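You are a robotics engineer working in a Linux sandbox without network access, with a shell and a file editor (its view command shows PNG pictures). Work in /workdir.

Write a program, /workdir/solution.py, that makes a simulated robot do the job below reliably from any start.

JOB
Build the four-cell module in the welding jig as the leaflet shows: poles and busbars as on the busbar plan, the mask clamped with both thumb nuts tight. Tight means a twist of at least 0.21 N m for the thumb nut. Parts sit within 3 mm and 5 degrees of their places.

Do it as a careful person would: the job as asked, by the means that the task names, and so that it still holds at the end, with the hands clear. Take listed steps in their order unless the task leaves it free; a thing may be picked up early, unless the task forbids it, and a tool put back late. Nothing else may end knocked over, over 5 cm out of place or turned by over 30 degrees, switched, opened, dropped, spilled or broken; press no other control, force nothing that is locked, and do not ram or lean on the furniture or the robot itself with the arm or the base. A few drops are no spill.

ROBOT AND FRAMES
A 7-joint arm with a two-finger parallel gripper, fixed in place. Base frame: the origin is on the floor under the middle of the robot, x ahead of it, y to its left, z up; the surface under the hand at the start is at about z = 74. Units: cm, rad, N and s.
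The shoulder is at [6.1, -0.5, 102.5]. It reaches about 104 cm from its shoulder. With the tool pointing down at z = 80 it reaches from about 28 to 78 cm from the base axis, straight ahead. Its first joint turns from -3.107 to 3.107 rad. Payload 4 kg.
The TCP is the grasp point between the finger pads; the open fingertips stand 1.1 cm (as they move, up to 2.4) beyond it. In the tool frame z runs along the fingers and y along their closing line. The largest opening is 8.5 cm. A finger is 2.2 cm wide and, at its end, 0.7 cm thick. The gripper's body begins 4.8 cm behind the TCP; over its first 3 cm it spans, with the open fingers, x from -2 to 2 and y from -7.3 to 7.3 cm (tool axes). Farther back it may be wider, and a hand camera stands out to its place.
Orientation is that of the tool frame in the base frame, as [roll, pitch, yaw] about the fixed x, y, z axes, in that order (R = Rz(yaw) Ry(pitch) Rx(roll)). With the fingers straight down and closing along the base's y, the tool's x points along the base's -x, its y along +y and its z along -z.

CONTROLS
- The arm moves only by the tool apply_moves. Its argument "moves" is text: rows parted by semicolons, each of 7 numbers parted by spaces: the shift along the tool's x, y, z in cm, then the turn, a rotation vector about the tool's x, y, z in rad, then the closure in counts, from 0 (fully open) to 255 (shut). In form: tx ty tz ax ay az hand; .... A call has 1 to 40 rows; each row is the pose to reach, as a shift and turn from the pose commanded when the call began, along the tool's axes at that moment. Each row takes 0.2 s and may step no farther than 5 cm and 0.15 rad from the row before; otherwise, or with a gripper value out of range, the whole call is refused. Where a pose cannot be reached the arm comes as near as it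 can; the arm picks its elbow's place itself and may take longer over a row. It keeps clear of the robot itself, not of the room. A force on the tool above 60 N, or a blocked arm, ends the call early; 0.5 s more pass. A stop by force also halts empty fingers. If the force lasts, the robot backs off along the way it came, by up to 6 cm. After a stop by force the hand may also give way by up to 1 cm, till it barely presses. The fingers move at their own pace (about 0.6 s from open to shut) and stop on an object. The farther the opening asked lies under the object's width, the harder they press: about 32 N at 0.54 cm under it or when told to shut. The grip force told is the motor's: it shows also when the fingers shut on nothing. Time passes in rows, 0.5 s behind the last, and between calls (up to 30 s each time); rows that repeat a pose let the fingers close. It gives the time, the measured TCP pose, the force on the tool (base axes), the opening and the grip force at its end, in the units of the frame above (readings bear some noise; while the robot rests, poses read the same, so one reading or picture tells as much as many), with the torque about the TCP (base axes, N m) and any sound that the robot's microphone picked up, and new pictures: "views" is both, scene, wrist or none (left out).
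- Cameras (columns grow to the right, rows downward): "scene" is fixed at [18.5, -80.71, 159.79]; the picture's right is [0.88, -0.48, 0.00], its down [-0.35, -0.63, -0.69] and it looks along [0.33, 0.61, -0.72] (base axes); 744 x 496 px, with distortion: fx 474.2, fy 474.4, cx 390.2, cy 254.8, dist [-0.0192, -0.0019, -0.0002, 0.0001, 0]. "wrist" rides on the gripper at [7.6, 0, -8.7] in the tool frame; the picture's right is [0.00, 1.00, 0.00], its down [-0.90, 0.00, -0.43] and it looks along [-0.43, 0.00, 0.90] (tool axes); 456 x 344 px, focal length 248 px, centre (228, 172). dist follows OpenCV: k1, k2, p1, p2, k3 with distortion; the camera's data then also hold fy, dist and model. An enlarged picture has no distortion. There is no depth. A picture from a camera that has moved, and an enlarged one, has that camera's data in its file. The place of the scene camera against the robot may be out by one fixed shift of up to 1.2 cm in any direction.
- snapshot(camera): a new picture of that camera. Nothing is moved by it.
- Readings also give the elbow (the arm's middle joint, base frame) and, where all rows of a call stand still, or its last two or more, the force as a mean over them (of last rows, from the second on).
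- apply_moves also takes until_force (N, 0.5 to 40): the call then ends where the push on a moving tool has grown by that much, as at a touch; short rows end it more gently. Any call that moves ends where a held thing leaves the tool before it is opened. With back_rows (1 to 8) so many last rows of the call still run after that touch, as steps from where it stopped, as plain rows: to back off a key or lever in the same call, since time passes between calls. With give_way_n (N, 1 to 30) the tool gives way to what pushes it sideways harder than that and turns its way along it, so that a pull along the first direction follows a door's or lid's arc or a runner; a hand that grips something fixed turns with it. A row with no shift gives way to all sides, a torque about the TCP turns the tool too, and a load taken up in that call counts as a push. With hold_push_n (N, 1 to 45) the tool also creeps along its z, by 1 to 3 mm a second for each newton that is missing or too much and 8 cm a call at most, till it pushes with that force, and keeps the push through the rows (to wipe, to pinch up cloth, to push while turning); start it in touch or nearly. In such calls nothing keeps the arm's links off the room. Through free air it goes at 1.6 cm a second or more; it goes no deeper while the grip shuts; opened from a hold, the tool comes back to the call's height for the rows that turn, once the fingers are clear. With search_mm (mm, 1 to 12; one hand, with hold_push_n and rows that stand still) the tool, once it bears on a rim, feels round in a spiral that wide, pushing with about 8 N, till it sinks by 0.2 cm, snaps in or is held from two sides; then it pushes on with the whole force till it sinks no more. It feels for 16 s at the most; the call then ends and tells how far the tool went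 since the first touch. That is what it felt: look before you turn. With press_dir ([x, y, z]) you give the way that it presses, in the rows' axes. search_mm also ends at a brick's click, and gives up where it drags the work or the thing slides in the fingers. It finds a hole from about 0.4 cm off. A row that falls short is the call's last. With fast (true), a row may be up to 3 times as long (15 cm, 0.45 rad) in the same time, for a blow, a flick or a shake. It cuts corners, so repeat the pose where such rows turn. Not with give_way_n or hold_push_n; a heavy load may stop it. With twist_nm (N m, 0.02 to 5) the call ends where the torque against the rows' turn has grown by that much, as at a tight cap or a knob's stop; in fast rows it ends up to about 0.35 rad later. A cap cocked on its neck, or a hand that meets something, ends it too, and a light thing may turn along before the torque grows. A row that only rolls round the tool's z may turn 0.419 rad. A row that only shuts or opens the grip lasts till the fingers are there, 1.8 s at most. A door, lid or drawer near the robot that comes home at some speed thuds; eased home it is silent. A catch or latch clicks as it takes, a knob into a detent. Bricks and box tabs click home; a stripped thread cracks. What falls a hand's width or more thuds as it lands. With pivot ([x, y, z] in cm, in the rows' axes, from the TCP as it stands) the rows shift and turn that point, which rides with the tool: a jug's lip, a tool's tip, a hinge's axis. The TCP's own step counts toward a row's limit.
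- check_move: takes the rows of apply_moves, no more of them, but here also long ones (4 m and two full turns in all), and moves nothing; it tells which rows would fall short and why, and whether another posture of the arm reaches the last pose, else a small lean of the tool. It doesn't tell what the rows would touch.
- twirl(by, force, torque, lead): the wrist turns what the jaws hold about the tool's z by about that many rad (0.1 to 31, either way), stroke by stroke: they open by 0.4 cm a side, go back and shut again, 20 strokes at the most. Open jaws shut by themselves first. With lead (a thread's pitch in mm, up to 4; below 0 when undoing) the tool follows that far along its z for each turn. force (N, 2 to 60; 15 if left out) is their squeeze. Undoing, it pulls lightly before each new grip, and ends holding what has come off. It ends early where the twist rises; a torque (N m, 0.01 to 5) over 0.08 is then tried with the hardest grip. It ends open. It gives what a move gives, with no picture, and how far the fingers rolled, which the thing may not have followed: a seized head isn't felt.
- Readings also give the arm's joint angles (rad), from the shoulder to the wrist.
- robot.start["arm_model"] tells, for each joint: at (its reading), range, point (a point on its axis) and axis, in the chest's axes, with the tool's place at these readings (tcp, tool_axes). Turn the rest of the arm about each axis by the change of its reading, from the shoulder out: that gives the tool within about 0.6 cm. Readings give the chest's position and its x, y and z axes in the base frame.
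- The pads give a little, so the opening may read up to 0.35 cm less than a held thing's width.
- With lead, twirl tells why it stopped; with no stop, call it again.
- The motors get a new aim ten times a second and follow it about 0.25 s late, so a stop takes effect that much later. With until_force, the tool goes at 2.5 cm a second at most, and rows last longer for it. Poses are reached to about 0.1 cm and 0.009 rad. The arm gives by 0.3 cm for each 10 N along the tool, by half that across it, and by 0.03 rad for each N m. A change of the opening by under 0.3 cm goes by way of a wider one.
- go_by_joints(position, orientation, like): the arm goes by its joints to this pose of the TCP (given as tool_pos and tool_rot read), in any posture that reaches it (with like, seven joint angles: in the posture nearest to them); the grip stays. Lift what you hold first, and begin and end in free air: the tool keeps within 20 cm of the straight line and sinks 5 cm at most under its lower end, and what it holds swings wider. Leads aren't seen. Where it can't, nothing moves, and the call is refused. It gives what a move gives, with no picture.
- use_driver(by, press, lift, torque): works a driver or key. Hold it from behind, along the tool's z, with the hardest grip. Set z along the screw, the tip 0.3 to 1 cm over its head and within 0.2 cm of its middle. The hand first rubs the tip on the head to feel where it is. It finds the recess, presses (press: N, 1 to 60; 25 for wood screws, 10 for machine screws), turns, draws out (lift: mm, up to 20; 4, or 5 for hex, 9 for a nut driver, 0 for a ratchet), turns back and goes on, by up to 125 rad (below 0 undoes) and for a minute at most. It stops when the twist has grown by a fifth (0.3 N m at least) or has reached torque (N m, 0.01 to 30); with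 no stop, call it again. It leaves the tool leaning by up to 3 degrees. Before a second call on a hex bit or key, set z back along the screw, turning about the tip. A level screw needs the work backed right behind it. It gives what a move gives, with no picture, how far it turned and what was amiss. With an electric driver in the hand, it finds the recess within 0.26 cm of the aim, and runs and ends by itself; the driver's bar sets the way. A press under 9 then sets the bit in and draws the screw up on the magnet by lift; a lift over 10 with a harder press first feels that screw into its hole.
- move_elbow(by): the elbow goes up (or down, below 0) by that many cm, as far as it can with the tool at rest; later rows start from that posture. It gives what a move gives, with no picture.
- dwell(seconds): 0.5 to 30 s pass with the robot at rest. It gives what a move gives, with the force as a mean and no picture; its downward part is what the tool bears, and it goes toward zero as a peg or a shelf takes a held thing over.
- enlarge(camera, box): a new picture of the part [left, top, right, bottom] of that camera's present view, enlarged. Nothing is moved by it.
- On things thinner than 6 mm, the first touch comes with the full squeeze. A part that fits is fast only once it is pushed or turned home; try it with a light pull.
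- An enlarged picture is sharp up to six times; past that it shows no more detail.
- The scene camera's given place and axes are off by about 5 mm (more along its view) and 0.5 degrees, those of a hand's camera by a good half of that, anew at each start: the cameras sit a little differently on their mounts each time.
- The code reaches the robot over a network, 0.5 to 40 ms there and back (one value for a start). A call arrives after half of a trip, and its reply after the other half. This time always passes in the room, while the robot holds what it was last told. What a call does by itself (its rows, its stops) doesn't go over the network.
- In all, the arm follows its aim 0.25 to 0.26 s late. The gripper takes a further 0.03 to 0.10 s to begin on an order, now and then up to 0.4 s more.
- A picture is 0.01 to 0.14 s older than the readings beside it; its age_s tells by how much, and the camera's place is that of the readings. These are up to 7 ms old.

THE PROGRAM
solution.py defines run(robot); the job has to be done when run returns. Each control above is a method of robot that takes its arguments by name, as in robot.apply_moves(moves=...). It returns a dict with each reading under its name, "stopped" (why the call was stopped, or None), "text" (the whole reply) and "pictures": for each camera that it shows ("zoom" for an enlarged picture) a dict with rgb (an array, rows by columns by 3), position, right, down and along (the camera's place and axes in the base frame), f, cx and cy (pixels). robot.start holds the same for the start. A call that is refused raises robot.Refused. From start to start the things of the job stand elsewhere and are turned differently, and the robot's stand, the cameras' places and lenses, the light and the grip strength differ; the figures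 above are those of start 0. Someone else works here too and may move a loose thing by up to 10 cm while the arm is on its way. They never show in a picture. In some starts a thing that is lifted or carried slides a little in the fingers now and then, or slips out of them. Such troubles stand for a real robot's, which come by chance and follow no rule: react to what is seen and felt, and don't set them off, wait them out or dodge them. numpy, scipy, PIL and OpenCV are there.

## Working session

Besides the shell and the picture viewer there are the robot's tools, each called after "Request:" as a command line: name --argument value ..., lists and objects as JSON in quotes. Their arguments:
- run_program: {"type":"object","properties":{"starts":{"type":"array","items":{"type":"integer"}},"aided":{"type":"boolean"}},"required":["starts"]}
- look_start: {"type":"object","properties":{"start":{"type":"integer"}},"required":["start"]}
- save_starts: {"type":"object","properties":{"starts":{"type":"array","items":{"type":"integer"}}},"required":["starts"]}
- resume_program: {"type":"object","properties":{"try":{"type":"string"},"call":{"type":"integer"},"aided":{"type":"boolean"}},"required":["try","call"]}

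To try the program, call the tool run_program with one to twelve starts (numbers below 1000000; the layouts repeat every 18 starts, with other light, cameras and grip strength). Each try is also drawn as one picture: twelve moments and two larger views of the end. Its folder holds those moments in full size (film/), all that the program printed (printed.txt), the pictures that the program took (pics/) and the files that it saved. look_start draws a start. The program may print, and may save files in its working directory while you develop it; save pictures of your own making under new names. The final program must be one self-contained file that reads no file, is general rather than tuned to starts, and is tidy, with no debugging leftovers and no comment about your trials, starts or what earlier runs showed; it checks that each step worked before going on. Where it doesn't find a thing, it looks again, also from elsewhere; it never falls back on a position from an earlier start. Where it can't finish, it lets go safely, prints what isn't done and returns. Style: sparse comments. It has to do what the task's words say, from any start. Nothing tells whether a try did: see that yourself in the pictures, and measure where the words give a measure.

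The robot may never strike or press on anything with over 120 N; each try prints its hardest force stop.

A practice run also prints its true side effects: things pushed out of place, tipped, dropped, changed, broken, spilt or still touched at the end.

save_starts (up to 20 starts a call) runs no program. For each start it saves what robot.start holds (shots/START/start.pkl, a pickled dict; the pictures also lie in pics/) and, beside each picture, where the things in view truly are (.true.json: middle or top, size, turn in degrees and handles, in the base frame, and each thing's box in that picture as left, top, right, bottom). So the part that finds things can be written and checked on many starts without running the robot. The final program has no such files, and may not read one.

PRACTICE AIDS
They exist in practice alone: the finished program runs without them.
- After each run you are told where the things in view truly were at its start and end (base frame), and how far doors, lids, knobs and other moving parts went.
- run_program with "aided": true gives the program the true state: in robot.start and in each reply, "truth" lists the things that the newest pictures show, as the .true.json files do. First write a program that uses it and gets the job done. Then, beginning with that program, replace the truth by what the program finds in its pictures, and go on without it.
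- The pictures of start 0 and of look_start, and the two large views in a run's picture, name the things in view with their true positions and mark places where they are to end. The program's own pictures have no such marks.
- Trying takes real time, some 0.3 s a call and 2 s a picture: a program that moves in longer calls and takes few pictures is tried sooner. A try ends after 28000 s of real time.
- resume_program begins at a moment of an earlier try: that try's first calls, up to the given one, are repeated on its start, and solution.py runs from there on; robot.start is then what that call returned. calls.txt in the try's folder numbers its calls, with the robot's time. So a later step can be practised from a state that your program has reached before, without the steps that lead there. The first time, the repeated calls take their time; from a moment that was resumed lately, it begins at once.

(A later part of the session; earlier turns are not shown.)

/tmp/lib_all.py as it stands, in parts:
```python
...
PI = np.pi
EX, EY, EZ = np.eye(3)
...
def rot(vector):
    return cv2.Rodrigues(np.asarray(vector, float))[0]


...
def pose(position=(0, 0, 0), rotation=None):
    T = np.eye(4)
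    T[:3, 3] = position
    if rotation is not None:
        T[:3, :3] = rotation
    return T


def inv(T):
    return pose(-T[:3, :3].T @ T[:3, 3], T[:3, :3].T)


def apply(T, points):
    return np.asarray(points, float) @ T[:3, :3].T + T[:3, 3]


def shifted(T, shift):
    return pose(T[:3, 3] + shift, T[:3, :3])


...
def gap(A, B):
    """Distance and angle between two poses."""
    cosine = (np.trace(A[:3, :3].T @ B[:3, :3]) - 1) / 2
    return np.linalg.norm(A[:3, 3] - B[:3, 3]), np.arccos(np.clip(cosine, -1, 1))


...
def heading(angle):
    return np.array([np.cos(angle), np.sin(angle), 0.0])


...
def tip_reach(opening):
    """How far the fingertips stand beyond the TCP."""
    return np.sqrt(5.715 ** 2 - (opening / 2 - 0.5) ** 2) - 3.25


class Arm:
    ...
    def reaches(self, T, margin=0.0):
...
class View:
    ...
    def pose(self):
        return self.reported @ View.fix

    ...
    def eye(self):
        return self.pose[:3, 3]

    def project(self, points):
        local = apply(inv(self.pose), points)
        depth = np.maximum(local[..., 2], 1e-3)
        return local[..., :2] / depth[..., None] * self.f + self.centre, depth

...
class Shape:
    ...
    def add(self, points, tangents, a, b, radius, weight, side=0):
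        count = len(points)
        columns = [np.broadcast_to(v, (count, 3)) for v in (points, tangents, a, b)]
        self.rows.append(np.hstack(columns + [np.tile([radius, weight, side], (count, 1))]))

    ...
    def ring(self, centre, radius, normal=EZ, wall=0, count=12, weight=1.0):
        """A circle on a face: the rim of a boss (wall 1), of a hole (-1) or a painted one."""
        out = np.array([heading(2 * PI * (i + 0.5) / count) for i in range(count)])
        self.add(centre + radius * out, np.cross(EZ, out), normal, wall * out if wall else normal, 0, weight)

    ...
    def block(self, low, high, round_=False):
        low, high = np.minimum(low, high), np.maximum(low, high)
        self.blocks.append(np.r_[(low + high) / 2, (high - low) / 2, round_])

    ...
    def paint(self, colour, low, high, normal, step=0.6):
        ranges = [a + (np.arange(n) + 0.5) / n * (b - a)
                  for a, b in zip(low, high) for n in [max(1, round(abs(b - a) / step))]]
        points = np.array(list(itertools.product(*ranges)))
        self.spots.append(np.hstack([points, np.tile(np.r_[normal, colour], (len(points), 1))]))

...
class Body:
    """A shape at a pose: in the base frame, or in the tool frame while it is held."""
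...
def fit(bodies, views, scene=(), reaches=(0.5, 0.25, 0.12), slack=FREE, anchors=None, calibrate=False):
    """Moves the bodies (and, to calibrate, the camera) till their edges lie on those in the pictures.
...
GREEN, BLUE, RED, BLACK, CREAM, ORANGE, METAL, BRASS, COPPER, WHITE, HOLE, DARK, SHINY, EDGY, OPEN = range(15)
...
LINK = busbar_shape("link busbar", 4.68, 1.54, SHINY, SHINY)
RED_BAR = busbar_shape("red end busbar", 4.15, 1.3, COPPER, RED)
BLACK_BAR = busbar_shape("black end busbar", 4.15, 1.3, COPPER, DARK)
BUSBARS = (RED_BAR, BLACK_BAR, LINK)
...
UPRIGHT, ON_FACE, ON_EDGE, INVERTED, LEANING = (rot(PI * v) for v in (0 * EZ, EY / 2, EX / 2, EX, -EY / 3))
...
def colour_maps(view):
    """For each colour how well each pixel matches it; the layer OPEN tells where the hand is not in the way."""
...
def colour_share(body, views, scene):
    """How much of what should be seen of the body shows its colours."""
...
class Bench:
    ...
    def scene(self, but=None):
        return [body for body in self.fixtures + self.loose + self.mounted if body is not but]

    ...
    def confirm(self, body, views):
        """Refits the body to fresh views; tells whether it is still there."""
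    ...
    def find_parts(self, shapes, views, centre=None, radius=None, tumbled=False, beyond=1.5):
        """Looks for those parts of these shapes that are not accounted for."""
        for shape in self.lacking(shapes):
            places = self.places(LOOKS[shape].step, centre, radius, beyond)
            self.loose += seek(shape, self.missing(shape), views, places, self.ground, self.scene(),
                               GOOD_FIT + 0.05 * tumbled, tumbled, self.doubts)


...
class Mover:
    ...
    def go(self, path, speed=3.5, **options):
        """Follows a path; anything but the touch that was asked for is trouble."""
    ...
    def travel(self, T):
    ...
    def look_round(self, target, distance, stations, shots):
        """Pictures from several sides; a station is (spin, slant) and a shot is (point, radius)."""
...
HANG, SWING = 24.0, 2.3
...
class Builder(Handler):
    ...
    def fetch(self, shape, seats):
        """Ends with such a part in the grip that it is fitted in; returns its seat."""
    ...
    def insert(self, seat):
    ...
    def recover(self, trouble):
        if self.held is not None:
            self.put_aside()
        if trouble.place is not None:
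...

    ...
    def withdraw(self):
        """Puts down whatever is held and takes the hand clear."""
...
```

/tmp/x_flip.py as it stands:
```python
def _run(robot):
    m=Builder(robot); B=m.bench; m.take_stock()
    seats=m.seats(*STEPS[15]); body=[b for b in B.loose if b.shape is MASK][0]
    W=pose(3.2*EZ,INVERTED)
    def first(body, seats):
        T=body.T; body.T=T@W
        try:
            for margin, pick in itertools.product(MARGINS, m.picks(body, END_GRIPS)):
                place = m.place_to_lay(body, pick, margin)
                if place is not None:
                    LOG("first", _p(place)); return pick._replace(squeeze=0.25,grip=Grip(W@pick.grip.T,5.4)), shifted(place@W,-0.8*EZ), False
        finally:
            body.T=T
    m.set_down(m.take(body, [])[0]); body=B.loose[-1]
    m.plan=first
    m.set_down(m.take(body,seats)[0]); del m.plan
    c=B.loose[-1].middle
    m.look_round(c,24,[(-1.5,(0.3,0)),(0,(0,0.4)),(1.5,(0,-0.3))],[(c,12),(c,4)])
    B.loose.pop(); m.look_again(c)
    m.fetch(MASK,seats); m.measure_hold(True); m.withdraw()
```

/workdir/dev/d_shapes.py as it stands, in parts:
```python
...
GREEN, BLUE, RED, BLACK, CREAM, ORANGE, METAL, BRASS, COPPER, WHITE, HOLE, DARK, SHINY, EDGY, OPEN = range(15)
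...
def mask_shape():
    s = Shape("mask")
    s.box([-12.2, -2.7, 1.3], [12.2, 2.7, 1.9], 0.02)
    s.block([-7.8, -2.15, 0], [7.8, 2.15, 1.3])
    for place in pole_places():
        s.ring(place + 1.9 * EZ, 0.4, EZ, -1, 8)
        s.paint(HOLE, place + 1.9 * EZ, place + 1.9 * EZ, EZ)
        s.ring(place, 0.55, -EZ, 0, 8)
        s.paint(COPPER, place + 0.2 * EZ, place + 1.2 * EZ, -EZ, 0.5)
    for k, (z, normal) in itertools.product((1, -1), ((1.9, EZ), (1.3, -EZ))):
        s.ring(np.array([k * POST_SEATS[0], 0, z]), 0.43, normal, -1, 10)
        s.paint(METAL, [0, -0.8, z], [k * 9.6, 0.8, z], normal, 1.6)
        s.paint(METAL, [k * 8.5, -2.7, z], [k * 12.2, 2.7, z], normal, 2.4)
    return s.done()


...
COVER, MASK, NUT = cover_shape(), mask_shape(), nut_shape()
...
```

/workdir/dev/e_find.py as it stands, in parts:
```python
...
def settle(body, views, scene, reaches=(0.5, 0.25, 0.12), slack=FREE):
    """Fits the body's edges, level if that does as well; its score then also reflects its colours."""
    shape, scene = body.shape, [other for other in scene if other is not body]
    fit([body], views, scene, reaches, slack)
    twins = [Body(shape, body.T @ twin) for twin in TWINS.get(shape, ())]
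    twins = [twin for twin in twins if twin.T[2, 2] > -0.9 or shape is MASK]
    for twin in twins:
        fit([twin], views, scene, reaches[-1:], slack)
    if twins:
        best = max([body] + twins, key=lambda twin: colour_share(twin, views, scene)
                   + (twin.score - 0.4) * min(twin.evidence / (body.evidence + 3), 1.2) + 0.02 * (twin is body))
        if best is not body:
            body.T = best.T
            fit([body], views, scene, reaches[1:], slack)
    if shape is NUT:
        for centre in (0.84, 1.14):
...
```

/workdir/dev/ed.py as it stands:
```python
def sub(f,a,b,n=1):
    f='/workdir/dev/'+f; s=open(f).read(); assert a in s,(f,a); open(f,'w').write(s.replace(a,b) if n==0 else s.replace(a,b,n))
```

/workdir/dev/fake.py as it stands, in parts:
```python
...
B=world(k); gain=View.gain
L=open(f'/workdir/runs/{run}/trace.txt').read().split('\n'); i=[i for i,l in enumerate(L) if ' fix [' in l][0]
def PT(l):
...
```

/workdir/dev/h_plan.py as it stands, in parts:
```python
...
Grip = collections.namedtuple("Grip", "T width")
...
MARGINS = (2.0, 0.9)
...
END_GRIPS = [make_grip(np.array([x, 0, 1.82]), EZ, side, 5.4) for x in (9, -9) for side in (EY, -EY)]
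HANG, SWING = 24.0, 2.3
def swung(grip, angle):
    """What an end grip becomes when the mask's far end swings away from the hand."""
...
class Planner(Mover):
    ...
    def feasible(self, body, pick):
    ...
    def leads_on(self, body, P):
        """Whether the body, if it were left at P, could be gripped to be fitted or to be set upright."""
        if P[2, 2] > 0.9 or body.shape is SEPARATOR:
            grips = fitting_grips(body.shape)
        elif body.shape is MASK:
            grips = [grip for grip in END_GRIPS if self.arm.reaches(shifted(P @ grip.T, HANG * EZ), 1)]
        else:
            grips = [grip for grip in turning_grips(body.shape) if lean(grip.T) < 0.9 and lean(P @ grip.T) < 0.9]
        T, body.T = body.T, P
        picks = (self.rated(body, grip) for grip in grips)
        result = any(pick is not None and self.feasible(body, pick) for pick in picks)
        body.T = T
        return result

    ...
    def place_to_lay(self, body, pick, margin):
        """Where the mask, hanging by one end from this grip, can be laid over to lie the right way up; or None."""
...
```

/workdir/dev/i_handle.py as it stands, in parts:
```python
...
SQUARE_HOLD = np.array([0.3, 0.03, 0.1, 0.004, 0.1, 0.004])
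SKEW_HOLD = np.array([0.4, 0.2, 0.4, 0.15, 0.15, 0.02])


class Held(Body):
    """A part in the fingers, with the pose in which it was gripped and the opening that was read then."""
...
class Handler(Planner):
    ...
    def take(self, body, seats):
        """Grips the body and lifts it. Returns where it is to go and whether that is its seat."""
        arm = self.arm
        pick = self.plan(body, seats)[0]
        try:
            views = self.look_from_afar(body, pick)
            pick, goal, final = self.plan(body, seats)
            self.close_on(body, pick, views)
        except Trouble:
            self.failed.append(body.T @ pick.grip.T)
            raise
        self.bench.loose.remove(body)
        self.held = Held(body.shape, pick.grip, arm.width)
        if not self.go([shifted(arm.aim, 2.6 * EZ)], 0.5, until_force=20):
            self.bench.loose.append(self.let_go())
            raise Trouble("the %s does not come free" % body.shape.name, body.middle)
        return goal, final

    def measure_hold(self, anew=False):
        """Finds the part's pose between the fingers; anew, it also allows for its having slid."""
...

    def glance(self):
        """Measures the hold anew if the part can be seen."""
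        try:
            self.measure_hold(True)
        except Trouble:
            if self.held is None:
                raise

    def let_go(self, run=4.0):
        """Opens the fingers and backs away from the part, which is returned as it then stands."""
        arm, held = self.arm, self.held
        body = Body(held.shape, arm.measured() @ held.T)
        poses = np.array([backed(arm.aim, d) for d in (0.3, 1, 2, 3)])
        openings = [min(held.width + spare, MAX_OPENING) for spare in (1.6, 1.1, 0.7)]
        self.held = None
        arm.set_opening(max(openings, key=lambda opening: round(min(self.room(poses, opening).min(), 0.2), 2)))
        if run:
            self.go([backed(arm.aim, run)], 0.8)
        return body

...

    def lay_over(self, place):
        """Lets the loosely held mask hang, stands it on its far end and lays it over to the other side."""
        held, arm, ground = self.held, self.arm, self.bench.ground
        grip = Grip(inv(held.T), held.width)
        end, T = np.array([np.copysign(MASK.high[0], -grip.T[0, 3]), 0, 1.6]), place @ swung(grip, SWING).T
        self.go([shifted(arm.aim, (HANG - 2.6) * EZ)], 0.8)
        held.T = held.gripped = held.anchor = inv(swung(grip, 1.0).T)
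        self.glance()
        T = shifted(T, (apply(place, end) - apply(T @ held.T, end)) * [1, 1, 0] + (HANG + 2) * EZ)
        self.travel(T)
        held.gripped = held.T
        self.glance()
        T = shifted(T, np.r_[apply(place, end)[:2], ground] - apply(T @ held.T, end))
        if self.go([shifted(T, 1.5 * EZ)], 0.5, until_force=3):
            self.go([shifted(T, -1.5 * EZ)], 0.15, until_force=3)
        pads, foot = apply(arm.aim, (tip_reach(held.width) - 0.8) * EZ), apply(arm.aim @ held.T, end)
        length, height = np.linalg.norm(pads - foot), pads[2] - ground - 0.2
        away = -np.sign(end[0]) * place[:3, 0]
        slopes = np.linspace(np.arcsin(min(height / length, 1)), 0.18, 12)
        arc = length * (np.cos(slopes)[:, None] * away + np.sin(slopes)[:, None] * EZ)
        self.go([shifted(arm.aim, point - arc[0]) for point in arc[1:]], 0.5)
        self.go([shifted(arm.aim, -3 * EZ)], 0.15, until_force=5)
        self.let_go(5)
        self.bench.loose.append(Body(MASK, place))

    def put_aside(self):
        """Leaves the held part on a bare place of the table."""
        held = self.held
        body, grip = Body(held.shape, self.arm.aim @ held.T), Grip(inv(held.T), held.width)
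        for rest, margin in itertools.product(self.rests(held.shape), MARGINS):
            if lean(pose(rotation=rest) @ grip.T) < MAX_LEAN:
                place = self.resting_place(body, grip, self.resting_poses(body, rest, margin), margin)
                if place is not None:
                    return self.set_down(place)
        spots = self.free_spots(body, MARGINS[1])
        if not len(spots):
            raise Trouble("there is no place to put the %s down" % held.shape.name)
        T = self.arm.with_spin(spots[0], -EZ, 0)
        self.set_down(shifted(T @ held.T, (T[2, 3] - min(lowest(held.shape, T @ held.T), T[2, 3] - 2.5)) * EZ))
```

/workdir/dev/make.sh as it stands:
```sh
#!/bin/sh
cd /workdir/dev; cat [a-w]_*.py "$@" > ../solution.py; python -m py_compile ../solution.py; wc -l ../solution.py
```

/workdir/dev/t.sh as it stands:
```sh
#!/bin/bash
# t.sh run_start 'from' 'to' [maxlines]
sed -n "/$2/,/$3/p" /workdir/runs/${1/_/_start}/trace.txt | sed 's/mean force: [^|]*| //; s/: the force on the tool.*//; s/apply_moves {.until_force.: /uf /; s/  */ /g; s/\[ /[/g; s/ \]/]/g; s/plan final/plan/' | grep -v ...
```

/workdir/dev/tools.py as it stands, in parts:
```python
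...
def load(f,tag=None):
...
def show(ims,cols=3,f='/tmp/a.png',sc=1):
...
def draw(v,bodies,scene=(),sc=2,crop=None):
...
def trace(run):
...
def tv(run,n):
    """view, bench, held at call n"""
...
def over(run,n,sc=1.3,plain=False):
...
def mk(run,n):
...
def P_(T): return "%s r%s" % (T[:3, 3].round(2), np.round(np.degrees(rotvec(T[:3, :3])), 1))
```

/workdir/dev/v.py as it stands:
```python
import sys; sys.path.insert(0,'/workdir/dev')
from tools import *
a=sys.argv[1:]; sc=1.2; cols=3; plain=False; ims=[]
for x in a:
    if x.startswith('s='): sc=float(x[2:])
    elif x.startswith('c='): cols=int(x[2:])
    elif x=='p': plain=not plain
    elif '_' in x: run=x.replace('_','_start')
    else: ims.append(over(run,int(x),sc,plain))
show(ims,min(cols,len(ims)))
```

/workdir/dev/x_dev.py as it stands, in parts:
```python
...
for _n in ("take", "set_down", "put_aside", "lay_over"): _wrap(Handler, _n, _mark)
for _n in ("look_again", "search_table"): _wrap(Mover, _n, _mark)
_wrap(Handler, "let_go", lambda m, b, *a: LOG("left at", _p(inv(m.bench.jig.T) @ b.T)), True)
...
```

```bash
cd /workdir/dev; export OMP_NUM_THREADS=1; W=190 ./t.sh 023_7 ' take mask' 'Traceback' 70 | grep -v "plan F"; python -c "
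import pickle; print([v['n'] for v in pickle.load(open('../runs/023_start7/trace.pkl','rb'))['views']][22:])"
```

```text
 98.6 #57 take mask[63.92 -29.4 74.82] r[-0. -0. -78.3] 
 111.3 #60 confirm mask True [63.89 -29.46 74.82] r[-0. -0. -78.3] 0.83
 117.7 #64 confirm mask True [63.89 -29.41 74.75] r[0. -0.1 -78.3] 0.83
 117.7 #64 confirm mask True [63.9 -29.46 74.82] r[-0. -0. -78.3] 0.82
 123.7 #67 set_down 
 131.8 #70 hold [0.23 0. 2.56] pitch -11.4 0.91 jig [14.39 -8.56 2.62] up [-0.3 0.05] yaw 89.7 w 5.39 F [-0.2 0.4 -3.5]
 136.2 #72 uf 3} [70.35 -14.09 76.5] F [-0.6 0.2 -2.3] w 5.39 stopped in row 9
 139.4 #74 left at [14.27 -8.37 -1.29] r[-0.1 -0.1 90.1]
 139.4 #74 take mask[70.36 -14.37 74.03] r[-0.2 -0.1 90.2] 
 139.4 #74 first [70.4 -8.7 74.02] r[-0. -0. -112.5]
 142.8 #77 confirm mask True [70.43 -14.38 74.02] r[0. -0. 90.1] 0.84
 142.8 #77 first [70.4 -8.7 74.02] r[-0. -0. -112.5]
 147.1 #81 confirm mask True [70.42 -14.4 73.91] r[-0.1 -0.1 90.1] 0.87
 147.1 #81 confirm mask True [70.43 -14.37 74.02] r[0. -0. 90.2] 0.82
 152.3 #84 set_down 
 152.3 #84 lay_over 
 159.2 #87 hold [-3.4 0. 10.14] pitch -59.2 0.69 jig [14.44 -2.81 16.03] up [0.26 -49.14] yaw 90.0 w 5.38 F [0.6 -0.4 -4.]
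 168.3 #91 TROUBLE measure_hold the mask is not seen in the fingers
 171.9 #93 uf 3} [72.32 -4.25 96.95] F [0.6 0.9 -2.6] w 5.38 stopped in row 3
 193.0 #98 left at [10.1 -13. -8.32] r[62.2 -93.2 45.6]
 208.9 #110 look_again 
 226.6 #127 seek mask 1 618 ['[68.58 -13.28 73.2] r[1.7 3.5 67.3] 0.54'] cpu 2
 226.6 #127 plan True open 7.6/5.4 run 5.4 lean 0.37/0.40 spin -1.34 merit 1.74 to [56.07 -6.01 86.77] r[0. -0. -90.]
 226.6 #127 take mask[68.58 -13.28 73.2] r[1.7 3.5 67.3] 
 226.6 #127 plan True open 7.6/5.4 run 5.4 lean 0.37/0.40 spin -1.34 merit 1.74 to [56.07 -6.01 86.77] r[0. -0. -90.]
 236.7 #130 confirm mask True [68.6 -13.22 76.39] r[147.2 98.3 -1.1] 0.71
 247.8 #134 confirm mask True [68.68 -13.1 76.26] r[148.6 99. -2.5] 0.75
 247.8 #134 confirm mask True [68.71 -13.09 76.26] r[148.8 99.2 -2.9] 0.72
 253.9 #137 set_down 
 257.8 #140 hold [-0.29 -0. 0.27] pitch 168.4 0.80 jig [14.37 -4.62 4.62] up [0.2 0.32] yaw 67.3 w 5.38 F [-0.8 -0.4 -3.4]
 262.0 #142 uf 3} [70.53 -10.33 76.21] F [-0.1 -0.1 -2.1] w 5.38 stopped in row 8
 265.2 #144 left at [14.32 -4.64 0.77] r[-149.7 -99.7 0.2]
 265.2 #144 take mask[70.4 -10.64 75.93] r[-149.7 -99.8 0.2] 
 269.4 #147 confirm mask True [70.5 -10.6 75.92] r[149.7 99.9 -0.] 0.71
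 274.9 #152 confirm mask True [70.5 -10.59 75.92] r[149.8 99.9 -0.] 0.69
 274.9 #152 confirm mask True [70.5 -10.6 75.92] r[149.7 99.9 -0.] 0.72
 280.5 #155 set_down 
 284.8 #158 hold [-0.31 0. 0.7] pitch 168.7 0.77 jig [13.42 -3.55 4.42] up [0.25 0.11] yaw 89.6 w 5.38 F [-0.2 0.2 -3.7]
 289.2 #160 uf 3} [69.53 -9.04 76.48] F [0.8 0.7 -1.8] w 5.38 stopped in row 9
 292.4 #162 left at [13.45 -3.48 0.62] r[-127. -127.4 0.]
 292.4 #162 take mask[69.53 -9.48 75.94] r[-127. -127.5 -0.] 
 300.4 #165 confirm mask True [69.61 -9.56 75.92] r[127. 127.5 -0.] 0.65
 305.1 #170 confirm mask True [69.57 -9.43 75.81] r[-127. -127.5 0.1] 0.75
 305.1 #170 confirm mask True [69.6 -9.56 75.92] r[127.1 127.5 -0.] 0.65
 310.5 #173 set_down 
 310.5 #173 lay_over 
 317.4 #176 hold [-1.68 0. 11.34] pitch 93.9 0.79 jig [13.59 -10.91 13.53] up [0.35 -57.17] yaw 87.7 w 5.39 F [0.1 0.4 -3.6]
 331.7 #181 TROUBLE measure_hold the mask is not seen in the fingers
 335.1 #182 uf 3} [68.63 -13.1 96.46] F [0.4 0.6 -1.8] w 5.39 stopped in row 15
 349.5 #185 uf 5} [62.76 -27.39 77.35] F [1.3 0.3 -0.1] w 5.39 stopped in row 15
 352.7 #187 left at [9.49 -14.59 -6.66] r[-26.6 40.1 63.7]
 352.7 #187 take mask[70.4 -8.7 74.02] r[0. 0. 67.5] 
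 352.7 #187 plan True open 7.6/5.4 run 2.3 lean 0.00/0.00 spin 1.31 merit 1.82 to [56.07 -6.01 86.77] r[-0. -0. 90.]
 357.6 #190 confirm mask False [70.4 -8.7 74.02] r[0. 0. 67.5] 0.00
 357.6 #190 TROUBLE take the mask is no longer where it was
 357.6 #190 Traceback (most recent call last):
[60, 64, 70, 77, 81, 87, 90, 101, 102, 105, 106, 109, 110, 114, 115, 118, 119, 122, 123, 126, 127, 130, 134, 140, 147, 148, 152, 158, 165, 166, 170, 176, 180, 190]
```

View /workdir/runs/023_start7/film.png

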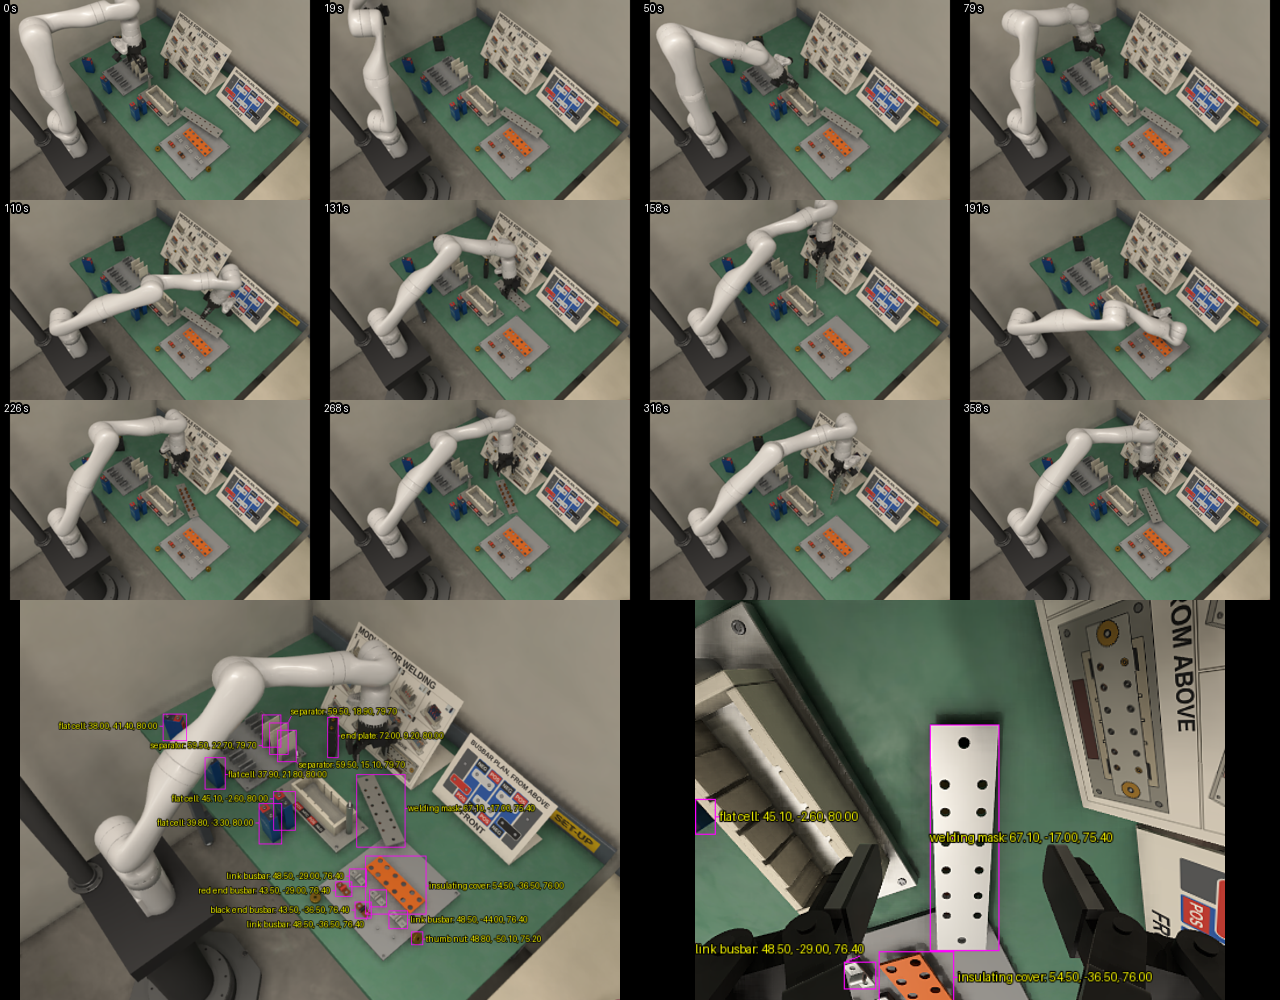

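```bash
cd /workdir/dev; export OMP_NUM_THREADS=1; python v.py s=1.1 023_7 147 152 p 102 106 110 114
```

```text
(no output)
```

View /tmp/a.png

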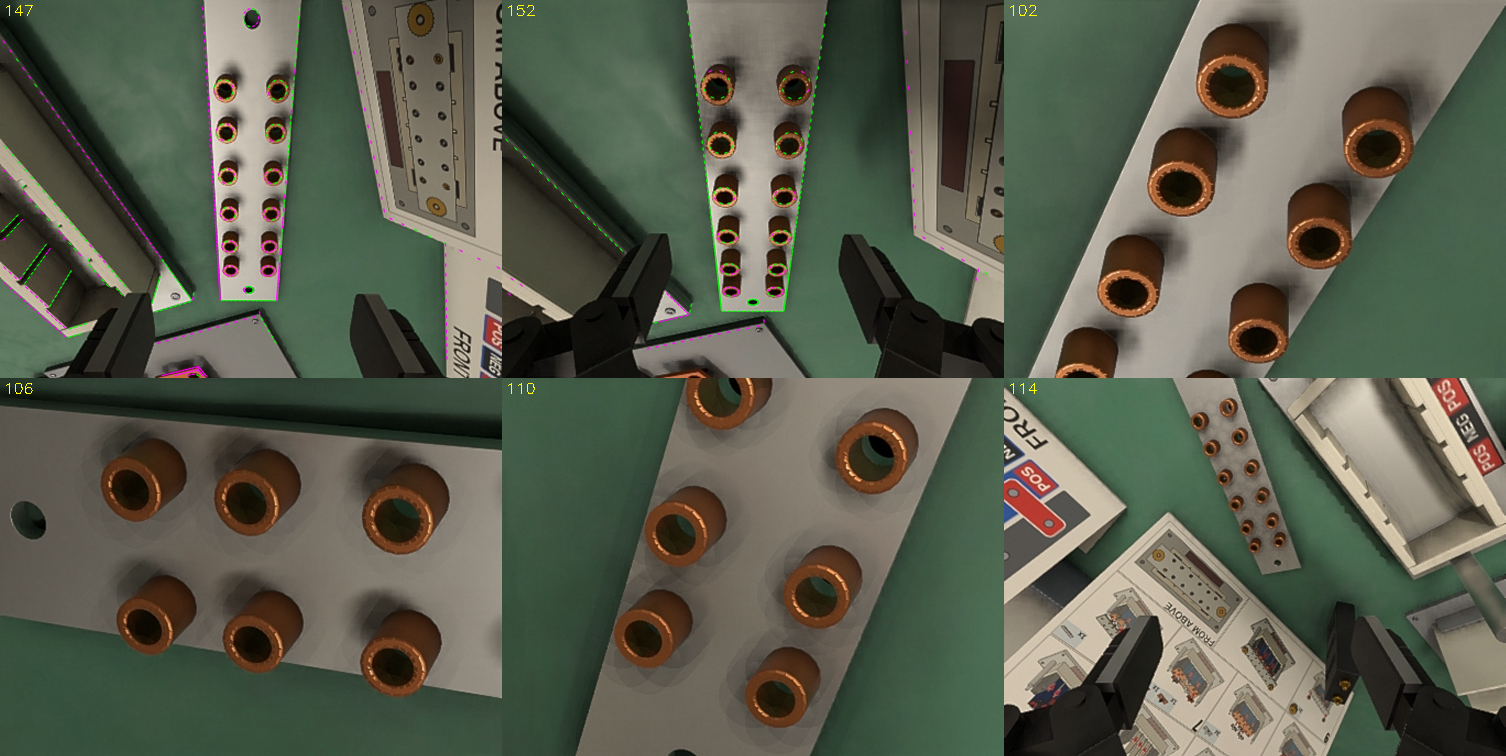

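```bash
cd /workdir/dev; export OMP_NUM_THREADS=1; cat > /tmp/e4.py <<'E'
import sys; sys.path.insert(0,'/workdir/dev')
from ed import sub
sub('d_shapes.py','''        s.ring(place, 0.55, -EZ, 0, 8)
        s.paint(COPPER, place + 0.2 * EZ, place + 1.2 * EZ, -EZ, 0.5)
''','''        for radius in (0.4, 0.67):
            s.ring(place, radius, -EZ, 0, 6)
        for rim in (place + 0.54 * heading(k * PI / 2) for k in range(4)):
            s.paint(COPPER, rim, rim, -EZ)
''')
sub('d_shapes.py','s.block([-7.8, -2.15, 0], [7.8, 2.15, 1.3])','s.block([-7.8, -2.2, 0], [7.8, 2.2, 1.3])')
sub('i_handle.py','''        self.go([shifted(arm.aim, (HANG - 2.6) * EZ)], 0.8)
        held.T = held.gripped = held.anchor = inv(swung(grip, 1.0).T)
        self.glance()
        T = shifted(T, (apply(place, end) - apply(T @ held.T, end)) * [1, 1, 0] + (HANG + 2) * EZ)
        self.travel(T)
        held.gripped = held.T
        self.glance()
''','''        self.go([shifted(arm.aim, (HANG - 2.6) * EZ)], 0.8)
        held.T = held.gripped = held.anchor = inv(swung(grip, 1.05).T)
        self.travel(shifted(T, (apply(place, end) - apply(T @ held.T, end)) * [1, 1, 0] + (HANG + 2) * EZ))
        self.glance()
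''')
sub('h_plan.py','''            grips = [grip for grip in END_GRIPS if self.arm.reaches(shifted(P @ grip.T, HANG * EZ), 1)]
''','''            grips = END_GRIPS
''')
sub('h_plan.py','''        result = any(pick is not None and self.feasible(body, pick) for pick in picks)
''','''        result = any(pick is not None and self.feasible(body, pick)
                     and (grips is not END_GRIPS or self.place_to_lay(body, pick, MARGINS[1]) is not None) for pick in picks)
''')
E
python /tmp/e4.py; cat > /tmp/q7.py <<'E'
import sys,time; sys.path.insert(0,'/workdir/dev')
from tools import *
run='023_start7'
V=[tv(run,n)[0] for n in (114,118,122,126)]
v,B,h=tv(run,126)
t=time.time(); B.find_parts([MASK],V,np.array([70,-9,75.]),14); b=B.loose[-1]; print(P_(b.T),b.score,time.time()-t)
for n in (130,134,147,152,60,64,77,81):
    v,B,h=tv(run,n); b=[b for b in B.loose if b.shape is MASK][0]; print(n,B.confirm(b,[v]),P_(b.T),'%.2f'%b.score)
for n,n0 in ((90,81),(180,170)):
    v,B,h=tv(run,n); v0,B0,_=tv(run,n0); b=[b for b in B0.loose if b.shape is MASK][0]
    W=pose(3.2*EZ,INVERTED); g=min([Grip(X@g.T,5.4) for g in END_GRIPS for X in (np.eye(4),W)],key=lambda g:np.dot(gap(b.T@g.T,v0.tool),(1,10)))
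    m=mk(run,n); m.held=Held(MASK,swung(g,1.05),5.4); m.arm.rest=lambda *a:0; m.check_hold=lambda:0; m.picture=lambda *a:v
    try: m.measure_hold(True)
    except Trouble as e: print(e)
    print(n,m.held.score,(v.tool@m.held.T)[:3,0], gap(m.held.T,m.held.gripped))
E
python /tmp/q7.py
```

```text
[ 68.51 -13.29  73.31] r[ 3.3  4.6 67.2] 0.5508276567751994 1.398409128189087
130 True [ 68.65 -13.23  76.27] r[148.9  99.3  -2.5] 0.81
134 True [ 68.62 -13.23  76.27] r[148.6  99.   -2. ] 0.82
147 True [ 70.44 -10.72  75.92] r[-149.8  -99.9   -0. ] 0.81
152 True [ 70.45 -10.71  75.92] r[-149.7  -99.9   -0. ] 0.77
60 True [ 63.89 -29.46  74.82] r[ -0.   -0.  -78.3] 0.82
64 True [ 63.89 -29.41  74.75] r[  0.   -0.1 -78.3] 0.82
77 True [ 70.43 -14.38  74.02] r[ 0.  -0.  90.1] 0.83
81 True [ 70.42 -14.4   73.91] r[-0.1 -0.1 90.1] 0.87
90 0.40880761496393064 [-0.114 -0.271  0.956] (np.float64(0.01874755682252517), np.float64(0.021351963468195224))
the mask is not seen in the fingers
180 0.1980856283790214 [ 0.122  0.29  -0.949] (np.float64(0.0), np.float64(0.0))
```

```bash
cd /workdir/dev; export OMP_NUM_THREADS=1; python - <<'E'
import sys; sys.path.insert(0,'/workdir/dev')
from ed import sub
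sub('e_find.py','fit([twin], views, scene, reaches[-1:], slack)','fit([twin], views, scene, reaches[-2:], slack)')
E
sed -i 's/^for n,n0 in/ims=[]\nfor n,n0 in/' /tmp/q7.py; cat >> /tmp/q7.py <<'E'
    ims.append(draw(v,[m.held],[],1.1))
show(ims+[over(run,87,1.1),over(run,176,1.1)],2)
E
python /tmp/q7.py | sed -n '1p;10,20p'
```

```text
[ 68.65 -13.23  76.31] r[148.7  99.1  -2. ] 0.5850420794276082 1.611825704574585
90 0.40880761496393064 [-0.114 -0.271  0.956] (np.float64(0.01874755682252517), np.float64(0.021351963468195224))
the mask is not seen in the fingers
180 0.1980856283790214 [ 0.122  0.29  -0.949] (np.float64(0.0), np.float64(0.0))
```

View /tmp/a.png

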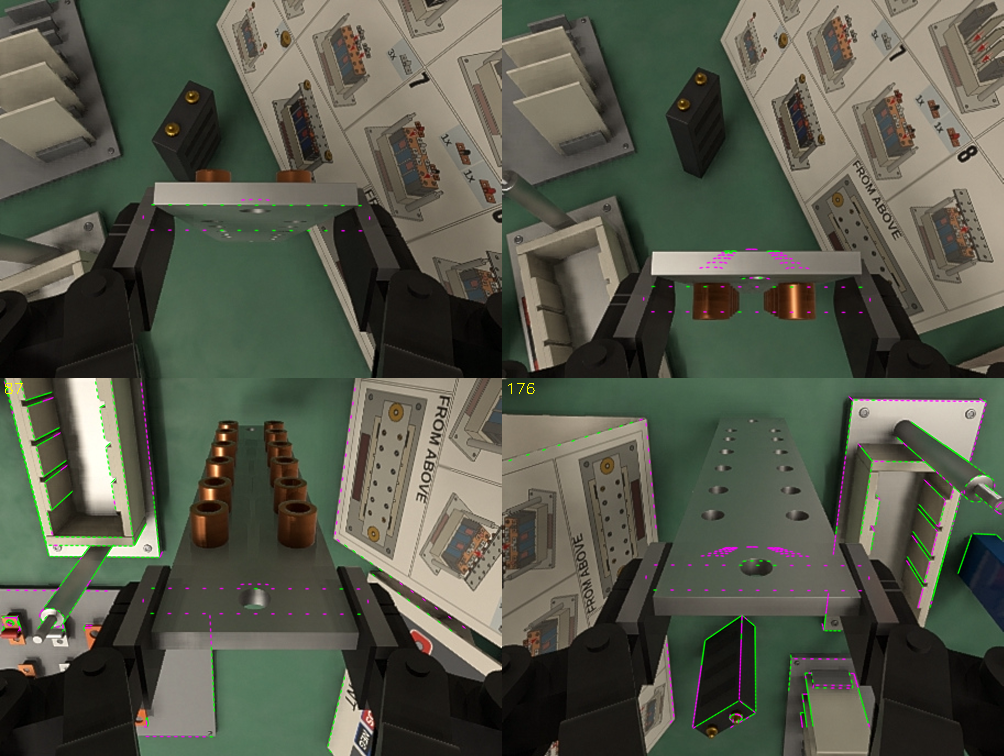

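```bash
cd /workdir/dev; export OMP_NUM_THREADS=1; cat > /tmp/e5.py <<'E'
import sys,re; sys.path.insert(0,'/workdir/dev')
from ed import sub
s=open('/workdir/dev/i_handle.py').read()
a=s.index('    def lay_over'); b=s.index('    def put_aside')
sub('i_handle.py',s[a:b],'''    def lay_over(self, place):
        """Lets the loosely held mask hang, stands it on its far end and lays it over to the other side."""
        held, arm, ground = self.held, self.arm, self.bench.ground
        grip = Grip(inv(held.T), held.width)
        end = np.array([np.copysign(MASK.high[0], -grip.T[0, 3]), 0, 1.6])
        self.go([shifted(arm.aim, (HANG - LIFT) * EZ)], 0.8)
        held.T = inv(swung(grip, 1.0).T)
        T = place @ swung(grip, SWING).T
        T = shifted(T, np.r_[apply(place, end)[:2], ground] - apply(T @ held.T, end))
        self.travel(shifted(T, 4 * EZ))
        self.go([shifted(T, -3 * EZ)], 0.25, until_force=4)
        spoke = apply(arm.aim, (tip_reach(held.width) - 0.8) * EZ) - [*apply(place, end)[:2], ground]
        length, away = np.linalg.norm(spoke), -np.sign(end[0]) * place[:3, 0]
        slopes = np.linspace(np.arcsin(spoke[2] / length), 0.18, 12)[1:]
        self.go([shifted(arm.aim, length * (np.cos(slope) * away + np.sin(slope) * EZ) - spoke) for slope in slopes], 0.5)
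        self.go([shifted(arm.aim, -3 * EZ)], 0.15, until_force=5)
        self.let_go(5)
        self.bench.loose.append(Body(MASK, place))

''')
a=s.index('    def glance'); b=s.index('    def let_go')
sub('i_handle.py',s[a:b],'')
sub('i_handle.py','''        self.glance()
''','''        try:
            self.measure_hold(True)
        except Trouble:
            if self.held is None:
                raise
''')
sub('i_handle.py','shifted(arm.aim, 2.6 * EZ)','shifted(arm.aim, LIFT * EZ)')
sub('i_handle.py','''0.15, 0.15, 0.02])
''','''0.15, 0.15, 0.02])
LIFT = 2.6
''')
E
python /tmp/e5.py; python - <<'E'
s=open('/tmp/x_flip.py').read()
s=s.replace('''    m.look_round(c,24,[(-1.5,(0.3,0)),(0,(0,0.4)),(1.5,(0,-0.3))],[(c,12),(c,4)])
''','').replace('''    m.fetch(MASK,seats); m.measure_hold(True); m.withdraw()''','''    for i in range(3):
        try:
            m.fetch(MASK,seats); m.measure_hold(True); break
        except Trouble as e:
            print(e); m.recover(e)
    m.withdraw()''')
open('/tmp/x_flip.py','w').write(s)
E
./make.sh x_dev.py /tmp/x_flip.py
```

```text
2502 ../solution.py
```

Request:
run_program --starts '[7]'

```text
start 7: the program ran to its end; ended at 298 s after 150 calls; force stops 0; side effects: none; picture: runs/024_start7/film.png
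truly, at the start (base frame, cm): flat cell middle [37.9, 21.8, 80.0], turned -175.0 degrees; flat cell middle [45.1, -2.6, 80.0], turned 177.0 degrees; flat cell middle [39.8, -3.3, 80.0], turned 176.0 degrees; flat cell middle [38.0, 41.4, 80.0], turned 39.0 degrees; end plate middle [72.0, 9.2, 80.0], turned -48.0 degrees; end plate middle [62.2, 44.7, 80.0], turned -126.0 degrees; separator middle [59.5, 22.7, 79.7], turned -90.0 degrees; separator middle [59.5, 18.9, 79.7], turned -90.0 degrees; separator middle [59.5, 15.1, 79.7], turned -90.0 degrees; insulating cover middle [54.5, -36.5, 76.0], turned -90.0 degrees; link busbar middle [48.5, -29.0, 76.4], turned -90.0 degrees; link busbar middle [48.5, -36.5, 76.4], turned -90.0 degrees; link busbar middle [48.5, -44.0, 76.4], turned -90.0 degrees; red end busbar middle [43.5, -29.0, 76.4], turned -90.0 degrees; black end busbar middle [43.5, -36.5, 76.4], turned -90.0 degrees; welding mask middle [63.8, -29.4, 75.7], turned 102.0 degrees
truly, at the end (base frame, cm): flat cell middle [37.9, 21.8, 80.0], turned -175.0 degrees; flat cell middle [45.1, -2.6, 80.0], turned 177.0 degrees; flat cell middle [39.8, -3.3, 80.0], turned 176.0 degrees; flat cell middle [38.0, 41.4, 80.0], turned 39.0 degrees; end plate middle [72.0, 9.2, 80.0], turned -48.0 degrees; separator middle [59.5, 22.7, 79.7], turned -90.0 degrees; separator middle [59.5, 18.9, 79.7], turned -90.0 degrees; separator middle [59.5, 15.1, 79.7], turned -90.0 degrees; insulating cover middle [54.5, -36.5, 76.0], turned -90.0 degrees; link busbar middle [48.5, -29.0, 76.4], turned -90.0 degrees; link busbar middle [48.5, -36.5, 76.4], turned -90.0 degrees; link busbar middle [48.5, -44.0, 76.4], turned -90.0 degrees; red end busbar middle [43.5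, -29.0, 76.4], turned -90.0 degrees; black end busbar middle [43.5, -36.5, 76.4], turned -90.0 degrees; welding mask middle [70.4, -6.9, 74.9], turned 67.0 degrees; thumb nut middle [48.8, -50.1, 75.2], turned -122.0 degrees
```

```bash
cd /workdir/dev; W=150 ./t.sh 024_7 ' lay_over' 'END' 70 | grep -v -E "plan |take mask"; ls -la ../runs/024_start7/trace.pkl
```

```text
 156.1 #84 lay_over 
 172.5 #87 uf 4} [72.4 -3.9 96.65] F [0.2 -0.7 -2.7] w 5.39 stopped in row 14
 193.1 #92 left at [12.02 -7.86 -8.34] r[61. -91.5 46.6]
 193.1 #92 look_again 
 212.1 #109 seek mask 1 618 ['[70.17 -9.13 75.9] r[-149.7 -99.9 -0.] 0.58'] cpu 1
 216.9 #112 confirm mask True [70.12 -9.21 75.9] r[149.7 100. -0.] 0.79
 221.4 #117 confirm mask True [70.14 -9.14 75.8] r[149.5 99.8 0.5] 0.83
 221.4 #117 confirm mask True [70.12 -9.21 75.9] r[-149.7 -100. -0.] 0.79
 227.4 #120 set_down 
 227.4 #120 lay_over 
 249.1 #124 uf 4} [72.35 -3.99 96.88] F [-0.6 0.4 -2.4] w 5.43 stopped in row 13
 266.0 #127 uf 5} [66.21 -19.09 76.45] F [-0.5 0.9 0.6] w 5.43 stopped in row 20
 269.2 #129 left at [10.95 -10.96 -8.88] r[-43.3 65.2 57.6]
 273.8 #132 confirm mask True [70.56 -8.85 74.] r[0. -0. 67.4] 0.88
 278.4 #137 confirm mask True [70.54 -8.82 74.] r[0. -0. 67.4] 0.80
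 278.4 #137 confirm mask True [70.56 -8.84 74.] r[0. -0. 67.4] 0.84
 284.3 #142 hold [-0.07 0. 2.97] pitch 0.2 0.91 jig [14.54 -2.98 1.18] up [-0.14 0.18] yaw 67.3 w 5.38 F [-0.6 -0.1 -3.4]
 284.3 #142 put_aside
 284.3 #142 set_down 
 288.4 #145 hold [-0.07 0. 2.97] pitch 0.2 0.91 jig [14.37 -0.86 2.71] up [-0.13 0.2] yaw 67.3 w 5.38 F [-0.3 -1.1 -3.6]
 292.7 #147 uf 3} [70.48 -6.83 76.88] F [0.4 -0.3 -2.4] w 5.38 stopped in row 9
 296.1 #149 left at [14.38 -0.89 -1.3] r[-0.1 0. 67.4]
 298.2 #150 END real 157 cpu 40
-rw-r--r-- 1 agent agent 3162293 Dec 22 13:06 ../runs/024_start7/trace.pkl
```

```bash
cd /workdir/dev; export OMP_NUM_THREADS=1; cat > reg.py <<'E'
"""reg.py RUN.. : re-runs the logged single-view confirms"""
import sys,re,time; sys.path.insert(0,'/workdir/dev')
from tools import *
for run in sys.argv[1:]:
    run=run.replace('_','_start'); ns=[v['n'] for v in trace(run)['views']]; seen=set(); D=[]; look=False
    for l in open(f'/workdir/runs/{run}/trace.txt'):
        if 'look_again' in l or 'search_table' in l: look=True
        if ' take ' in l: look=False
        g=re.match(r'\s*\S+ #(\d+)\s+confirm ([a-z ]+) (True|False) \[([^\]]*)\] r\[([^\]]*)\] (\S+)',l)
        if not g or look or int(g[1]) in seen: continue
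        n=int(g[1]); seen.add(n); v,B,h=tv(run,n); T=pose(np.array(g[4].split(),float),rot(np.radians(np.array(g[5].split(),float))))
        b=min([b for b in B.loose if b.shape.name==g[2]],key=lambda b:np.linalg.norm(b.middle-apply(T,b.shape.middle)))
        ok=B.confirm(b,[v]); d=gap(b.T,T); D.append(b.score-float(g[6]))
        if str(ok)!=g[3] or d[0]>.25 or d[1]>.1 or D[-1]<-.06: print(run,n,g[2],g[3],ok,P_(T),'->',P_(b.T),g[6],'%.2f'%b.score)
    print(run,len(D),np.mean(D).round(3))
E
cat > /tmp/q8.py <<'E'
import sys,time; sys.path.insert(0,'/workdir/dev')
from tools import *
for run in ('020_start64','020_start55','020_start60'):
    ns=[v['n'] for v in trace(run)['views']]
    V=[tv(run,n)[0] for n in ns[19:22]]; v,B,h=tv(run,ns[21]); k=len(B.loose); t=time.time()
    B.find_parts(BUSBARS,V,apply(B.tray.T,[-6.5,0,.7]),13)
    print(run,[(b.shape.name[:5],P_(b.T),round(b.score,2)) for b in B.loose[k:] if b.score<.72],len(B.loose)-k,time.time()-t)
E
(python reg.py 020_55 020_60 020_66 020_71 > /tmp/r1.txt 2>&1 & (python /tmp/q8.py; python reg.py 020_64 020_57 ) > /tmp/r2.txt 2>&1; wait); cat /tmp/r1.txt /tmp/r2.txt | sed 's/  */ /g'; ./make.sh x_dev.py; mkdir -p old/v7; cp [a-x]_*.py old/v7
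```

```text
020_start55 135 end plate True True [55.74 37.73 75.12] r[-77.4 63.3 77.7] -> [55.83 37.77 74.83] r[-78.5 59.1 74.3] 0.79 0.79
020_start55 46 -0.002
020_start60 90 end plate True True [55.86 44.19 75.17] r[ 4.6 89.9 -4.6] -> [66.87 43.1 75.26] r[-125.1 5.8 122.8] 0.70 0.54
020_start60 320 cell True True [47.08 37.23 74.95] r[-94.2 -46.5 -95.4] -> [47.1 37.2 74.75] r[-40.8 81.8 42.7] 0.69 0.75
020_start60 384 cell True True [40.67 42.63 76.49] r[ 78.1 -53.4 -53.5] -> [40.66 42.57 76.51] r[-59.1 -84.7 85. ] 0.73 0.78
020_start60 562 link busbar True True [68.87 5.14 74.87] r[ 41.7 -100.9 -100.9] -> [68.77 5.25 74.87] r[ 41.8 -100.8 -100.8] 0.64 0.57
020_start60 626 black end busbar True True [ 41.9 -34.95 74.77] r[ 0. 0. 85.9] -> [ 41.9 -34.95 74.77] r[-0. -0. 85.9] 0.76 0.70
020_start60 65 0.002
020_start66 85 cell True True [25.26 34.88 76.59] r[-59.2 77.7 -75.7] -> [36.03 32.67 76.86] r[ 67.2 -77.3 -79.9] 0.50 0.54
020_start66 247 cell True True [63.26 13.15 73.91] r[ -0.4 -0.1 -161.8] -> [63.28 13.17 74.01] r[ -0. -0. -161.8] 0.71 0.64
020_start66 313 cell True True [36.05 32.41 76.76] r[ 62.4 -80.2 -79. ] -> [35.93 32.86 76.71] r[ 63.2 -78. -78. ] 0.59 0.56
020_start66 53 -0.004
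020_start71 60 end plate True True [25.66 9.61 73.99] r[-0.4 -1.7 59.3] -> [25.47 9.67 74. ] r[ 0. -0. 61.1] 0.57 0.45
020_start71 45 -0.009
020_start64 [('link ', '[ 51.65 -29.56 75.68] r[ 68.8 -70. -70. ]', np.float64(0.67))] 4 7.14373779296875
020_start55 [('red e', '[ 48.46 -33.96 75.75] r[ 0. 0. -90.3]', np.float64(0.69)), ('black', '[ 48.45 -41.47 75.75] r[ 0. -0. 90.1]', np.float64(0.58)), ('link ', '[ 52.02 -33.92 75.32] r[ 30.8 -33.7 -84.6]', np.float64(0.69))] 5 6.758886098861694
020_start60 [('link ', '[ 46.59 -28.74 75.67] r[-73.3 -62.7 62.7]', np.float64(0.69))] 4 7.08558464050293
020_start64 217 cell True True [53.44 11.8 76.63] r[ 48.2 -88.7 54. ] -> [53.37 11.84 76.71] r[ 94.8 51.6 -78. ] 0.75 0.77
020_start64 450 link busbar True True [ 53.51 -43.94 75.65] r[-0.6 1.4 90. ] -> [ 53.52 -44. 75.78] r[-0. 0. 89.9] 0.82 0.74
020_start64 479 link busbar False True [ 51.67 -29.55 75.68] r[ 68.8 -70. -70. ] -> [ 51.7 -29.56 75.68] r[ 68.8 -70.1 -70.1] 0.52 0.78
020_start64 56 0.025
020_start57 470 link busbar True True [ 49.48 -46.12 75.37] r[42.7 40.7 83. ] -> [ 49.61 -46.1 75.48] r[-95.3 -95.1 48.7] 0.64 0.71
020_start57 47 -0.001
2477 ../solution.py
```

```bash
cd /workdir/dev; export OMP_NUM_THREADS=1; grep -h "seek black" ../runs/020_start{55,60}/trace.txt | head -4 | cut -c1-150; W=140 ./t.sh 020_57 '#470 ' 'hover' 6 | grep confirm; cat > /tmp/q9.py <<'E'
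import sys,time; sys.path.insert(0,'/workdir/dev')
from tools import *
run='020_start64'
ns=[v['n'] for v in trace(run)['views']]
V=[tv(run,n)[0] for n in ns[19:22]]; v,B,h=tv(run,ns[21])
B.find_parts([RED_BAR],V,apply(B.tray.T,[-6.5,0,.7]),13)
old=lib_all.settle; L=[]
def st(b,vs,sc,*a):
    T=b.T.copy(); old(b,vs,sc,*a); print(P_(T),'->',P_(b.T),'%.2f share %.2f rival %.2f'%(b.score,colour_share(b,vs,sc),colour_share(Body(RED_BAR,b.T),vs,sc))); L.append(b)
lib_all.settle=st
B.find_parts([BLACK_BAR],V,apply(B.tray.T,[-6.5,0,.7]),13)
lib_all.settle=old
ims=[]
for x in V:
    cm=colour_maps(x).reshape(-1,344,456); u=x.project(np.array([46.4,-35.7,75.7]))[0].astype(int)
    ims.append(cv2.resize(np.dstack([cm[RED],cm[COPPER],cm[DARK]])[u[1]-40:u[1]+40,u[0]-40:u[0]+40],None,fx=4.3,fy=4.3,interpolation=0))
v,B,h=tv('020_start57',470); b=[b for b in B.loose if b.shape is LINK][0]; ims.append(draw(v,[b],B.scene(),1)); B.confirm(b,[v]); ims.append(draw(v,[b],B.scene(),1))
show(ims,3)
E
python /tmp/q9.py
```

```text
 143.0 #57   seek black end busbar 1 2118  ['[ 48.45 -41.47  75.75] r[ 0.  -0.  90.1] 0.60'] cpu 8
 154.7 #60   seek black end busbar 1 2117  ['[ 41.89 -34.97  74.77] r[ 0.  -0.  86.1] 0.65'] cpu 8
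 894.5 #470 confirm link busbar True [49.48 -46.12 75.37] r[42.7 40.7 83.] 0.64
 900.1 #474 confirm link busbar True [49.49 -46.13 75.41] r[39.9 39.2 83.5] 0.82
 900.1 #474 confirm link busbar True [49.45 -46.13 75.37] r[38.9 38.2 83.9] 0.77
[ 61.59 -30.58  76.84] r[43.4 46.1 78.3] -> [ 61.61 -30.34  76.75] r[43.6 45.8 79.8] 0.22 share 0.83 rival 0.47
[ 59.72 -28.32  76.47] r[   0.6  -82.2 -160. ] -> [ 59.89 -28.09  75.81] r[  -5.   -92.7 -144.8] 0.20 share 0.88 rival 0.46
[ 61.94 -31.47  76.51] r[41.7 43.4 80.1] -> [ 61.96 -31.45  76.44] r[42.2 47.9 75.4] 0.17 share 0.82 rival 0.46
[ 62.06 -33.09  76.3 ] r[41.9 43.3 80.6] -> [ 61.93 -33.02  76.46] r[44.9 47.1 78.3] 0.20 share 0.83 rival 0.44
[ 58.88 -28.31  76.45] r[   1.6  -80.3 -160.1] -> [ 58.86 -28.25  76.2 ] r[   0.6  -87.8 -154.9] 0.22 share 0.82 rival 0.49
```

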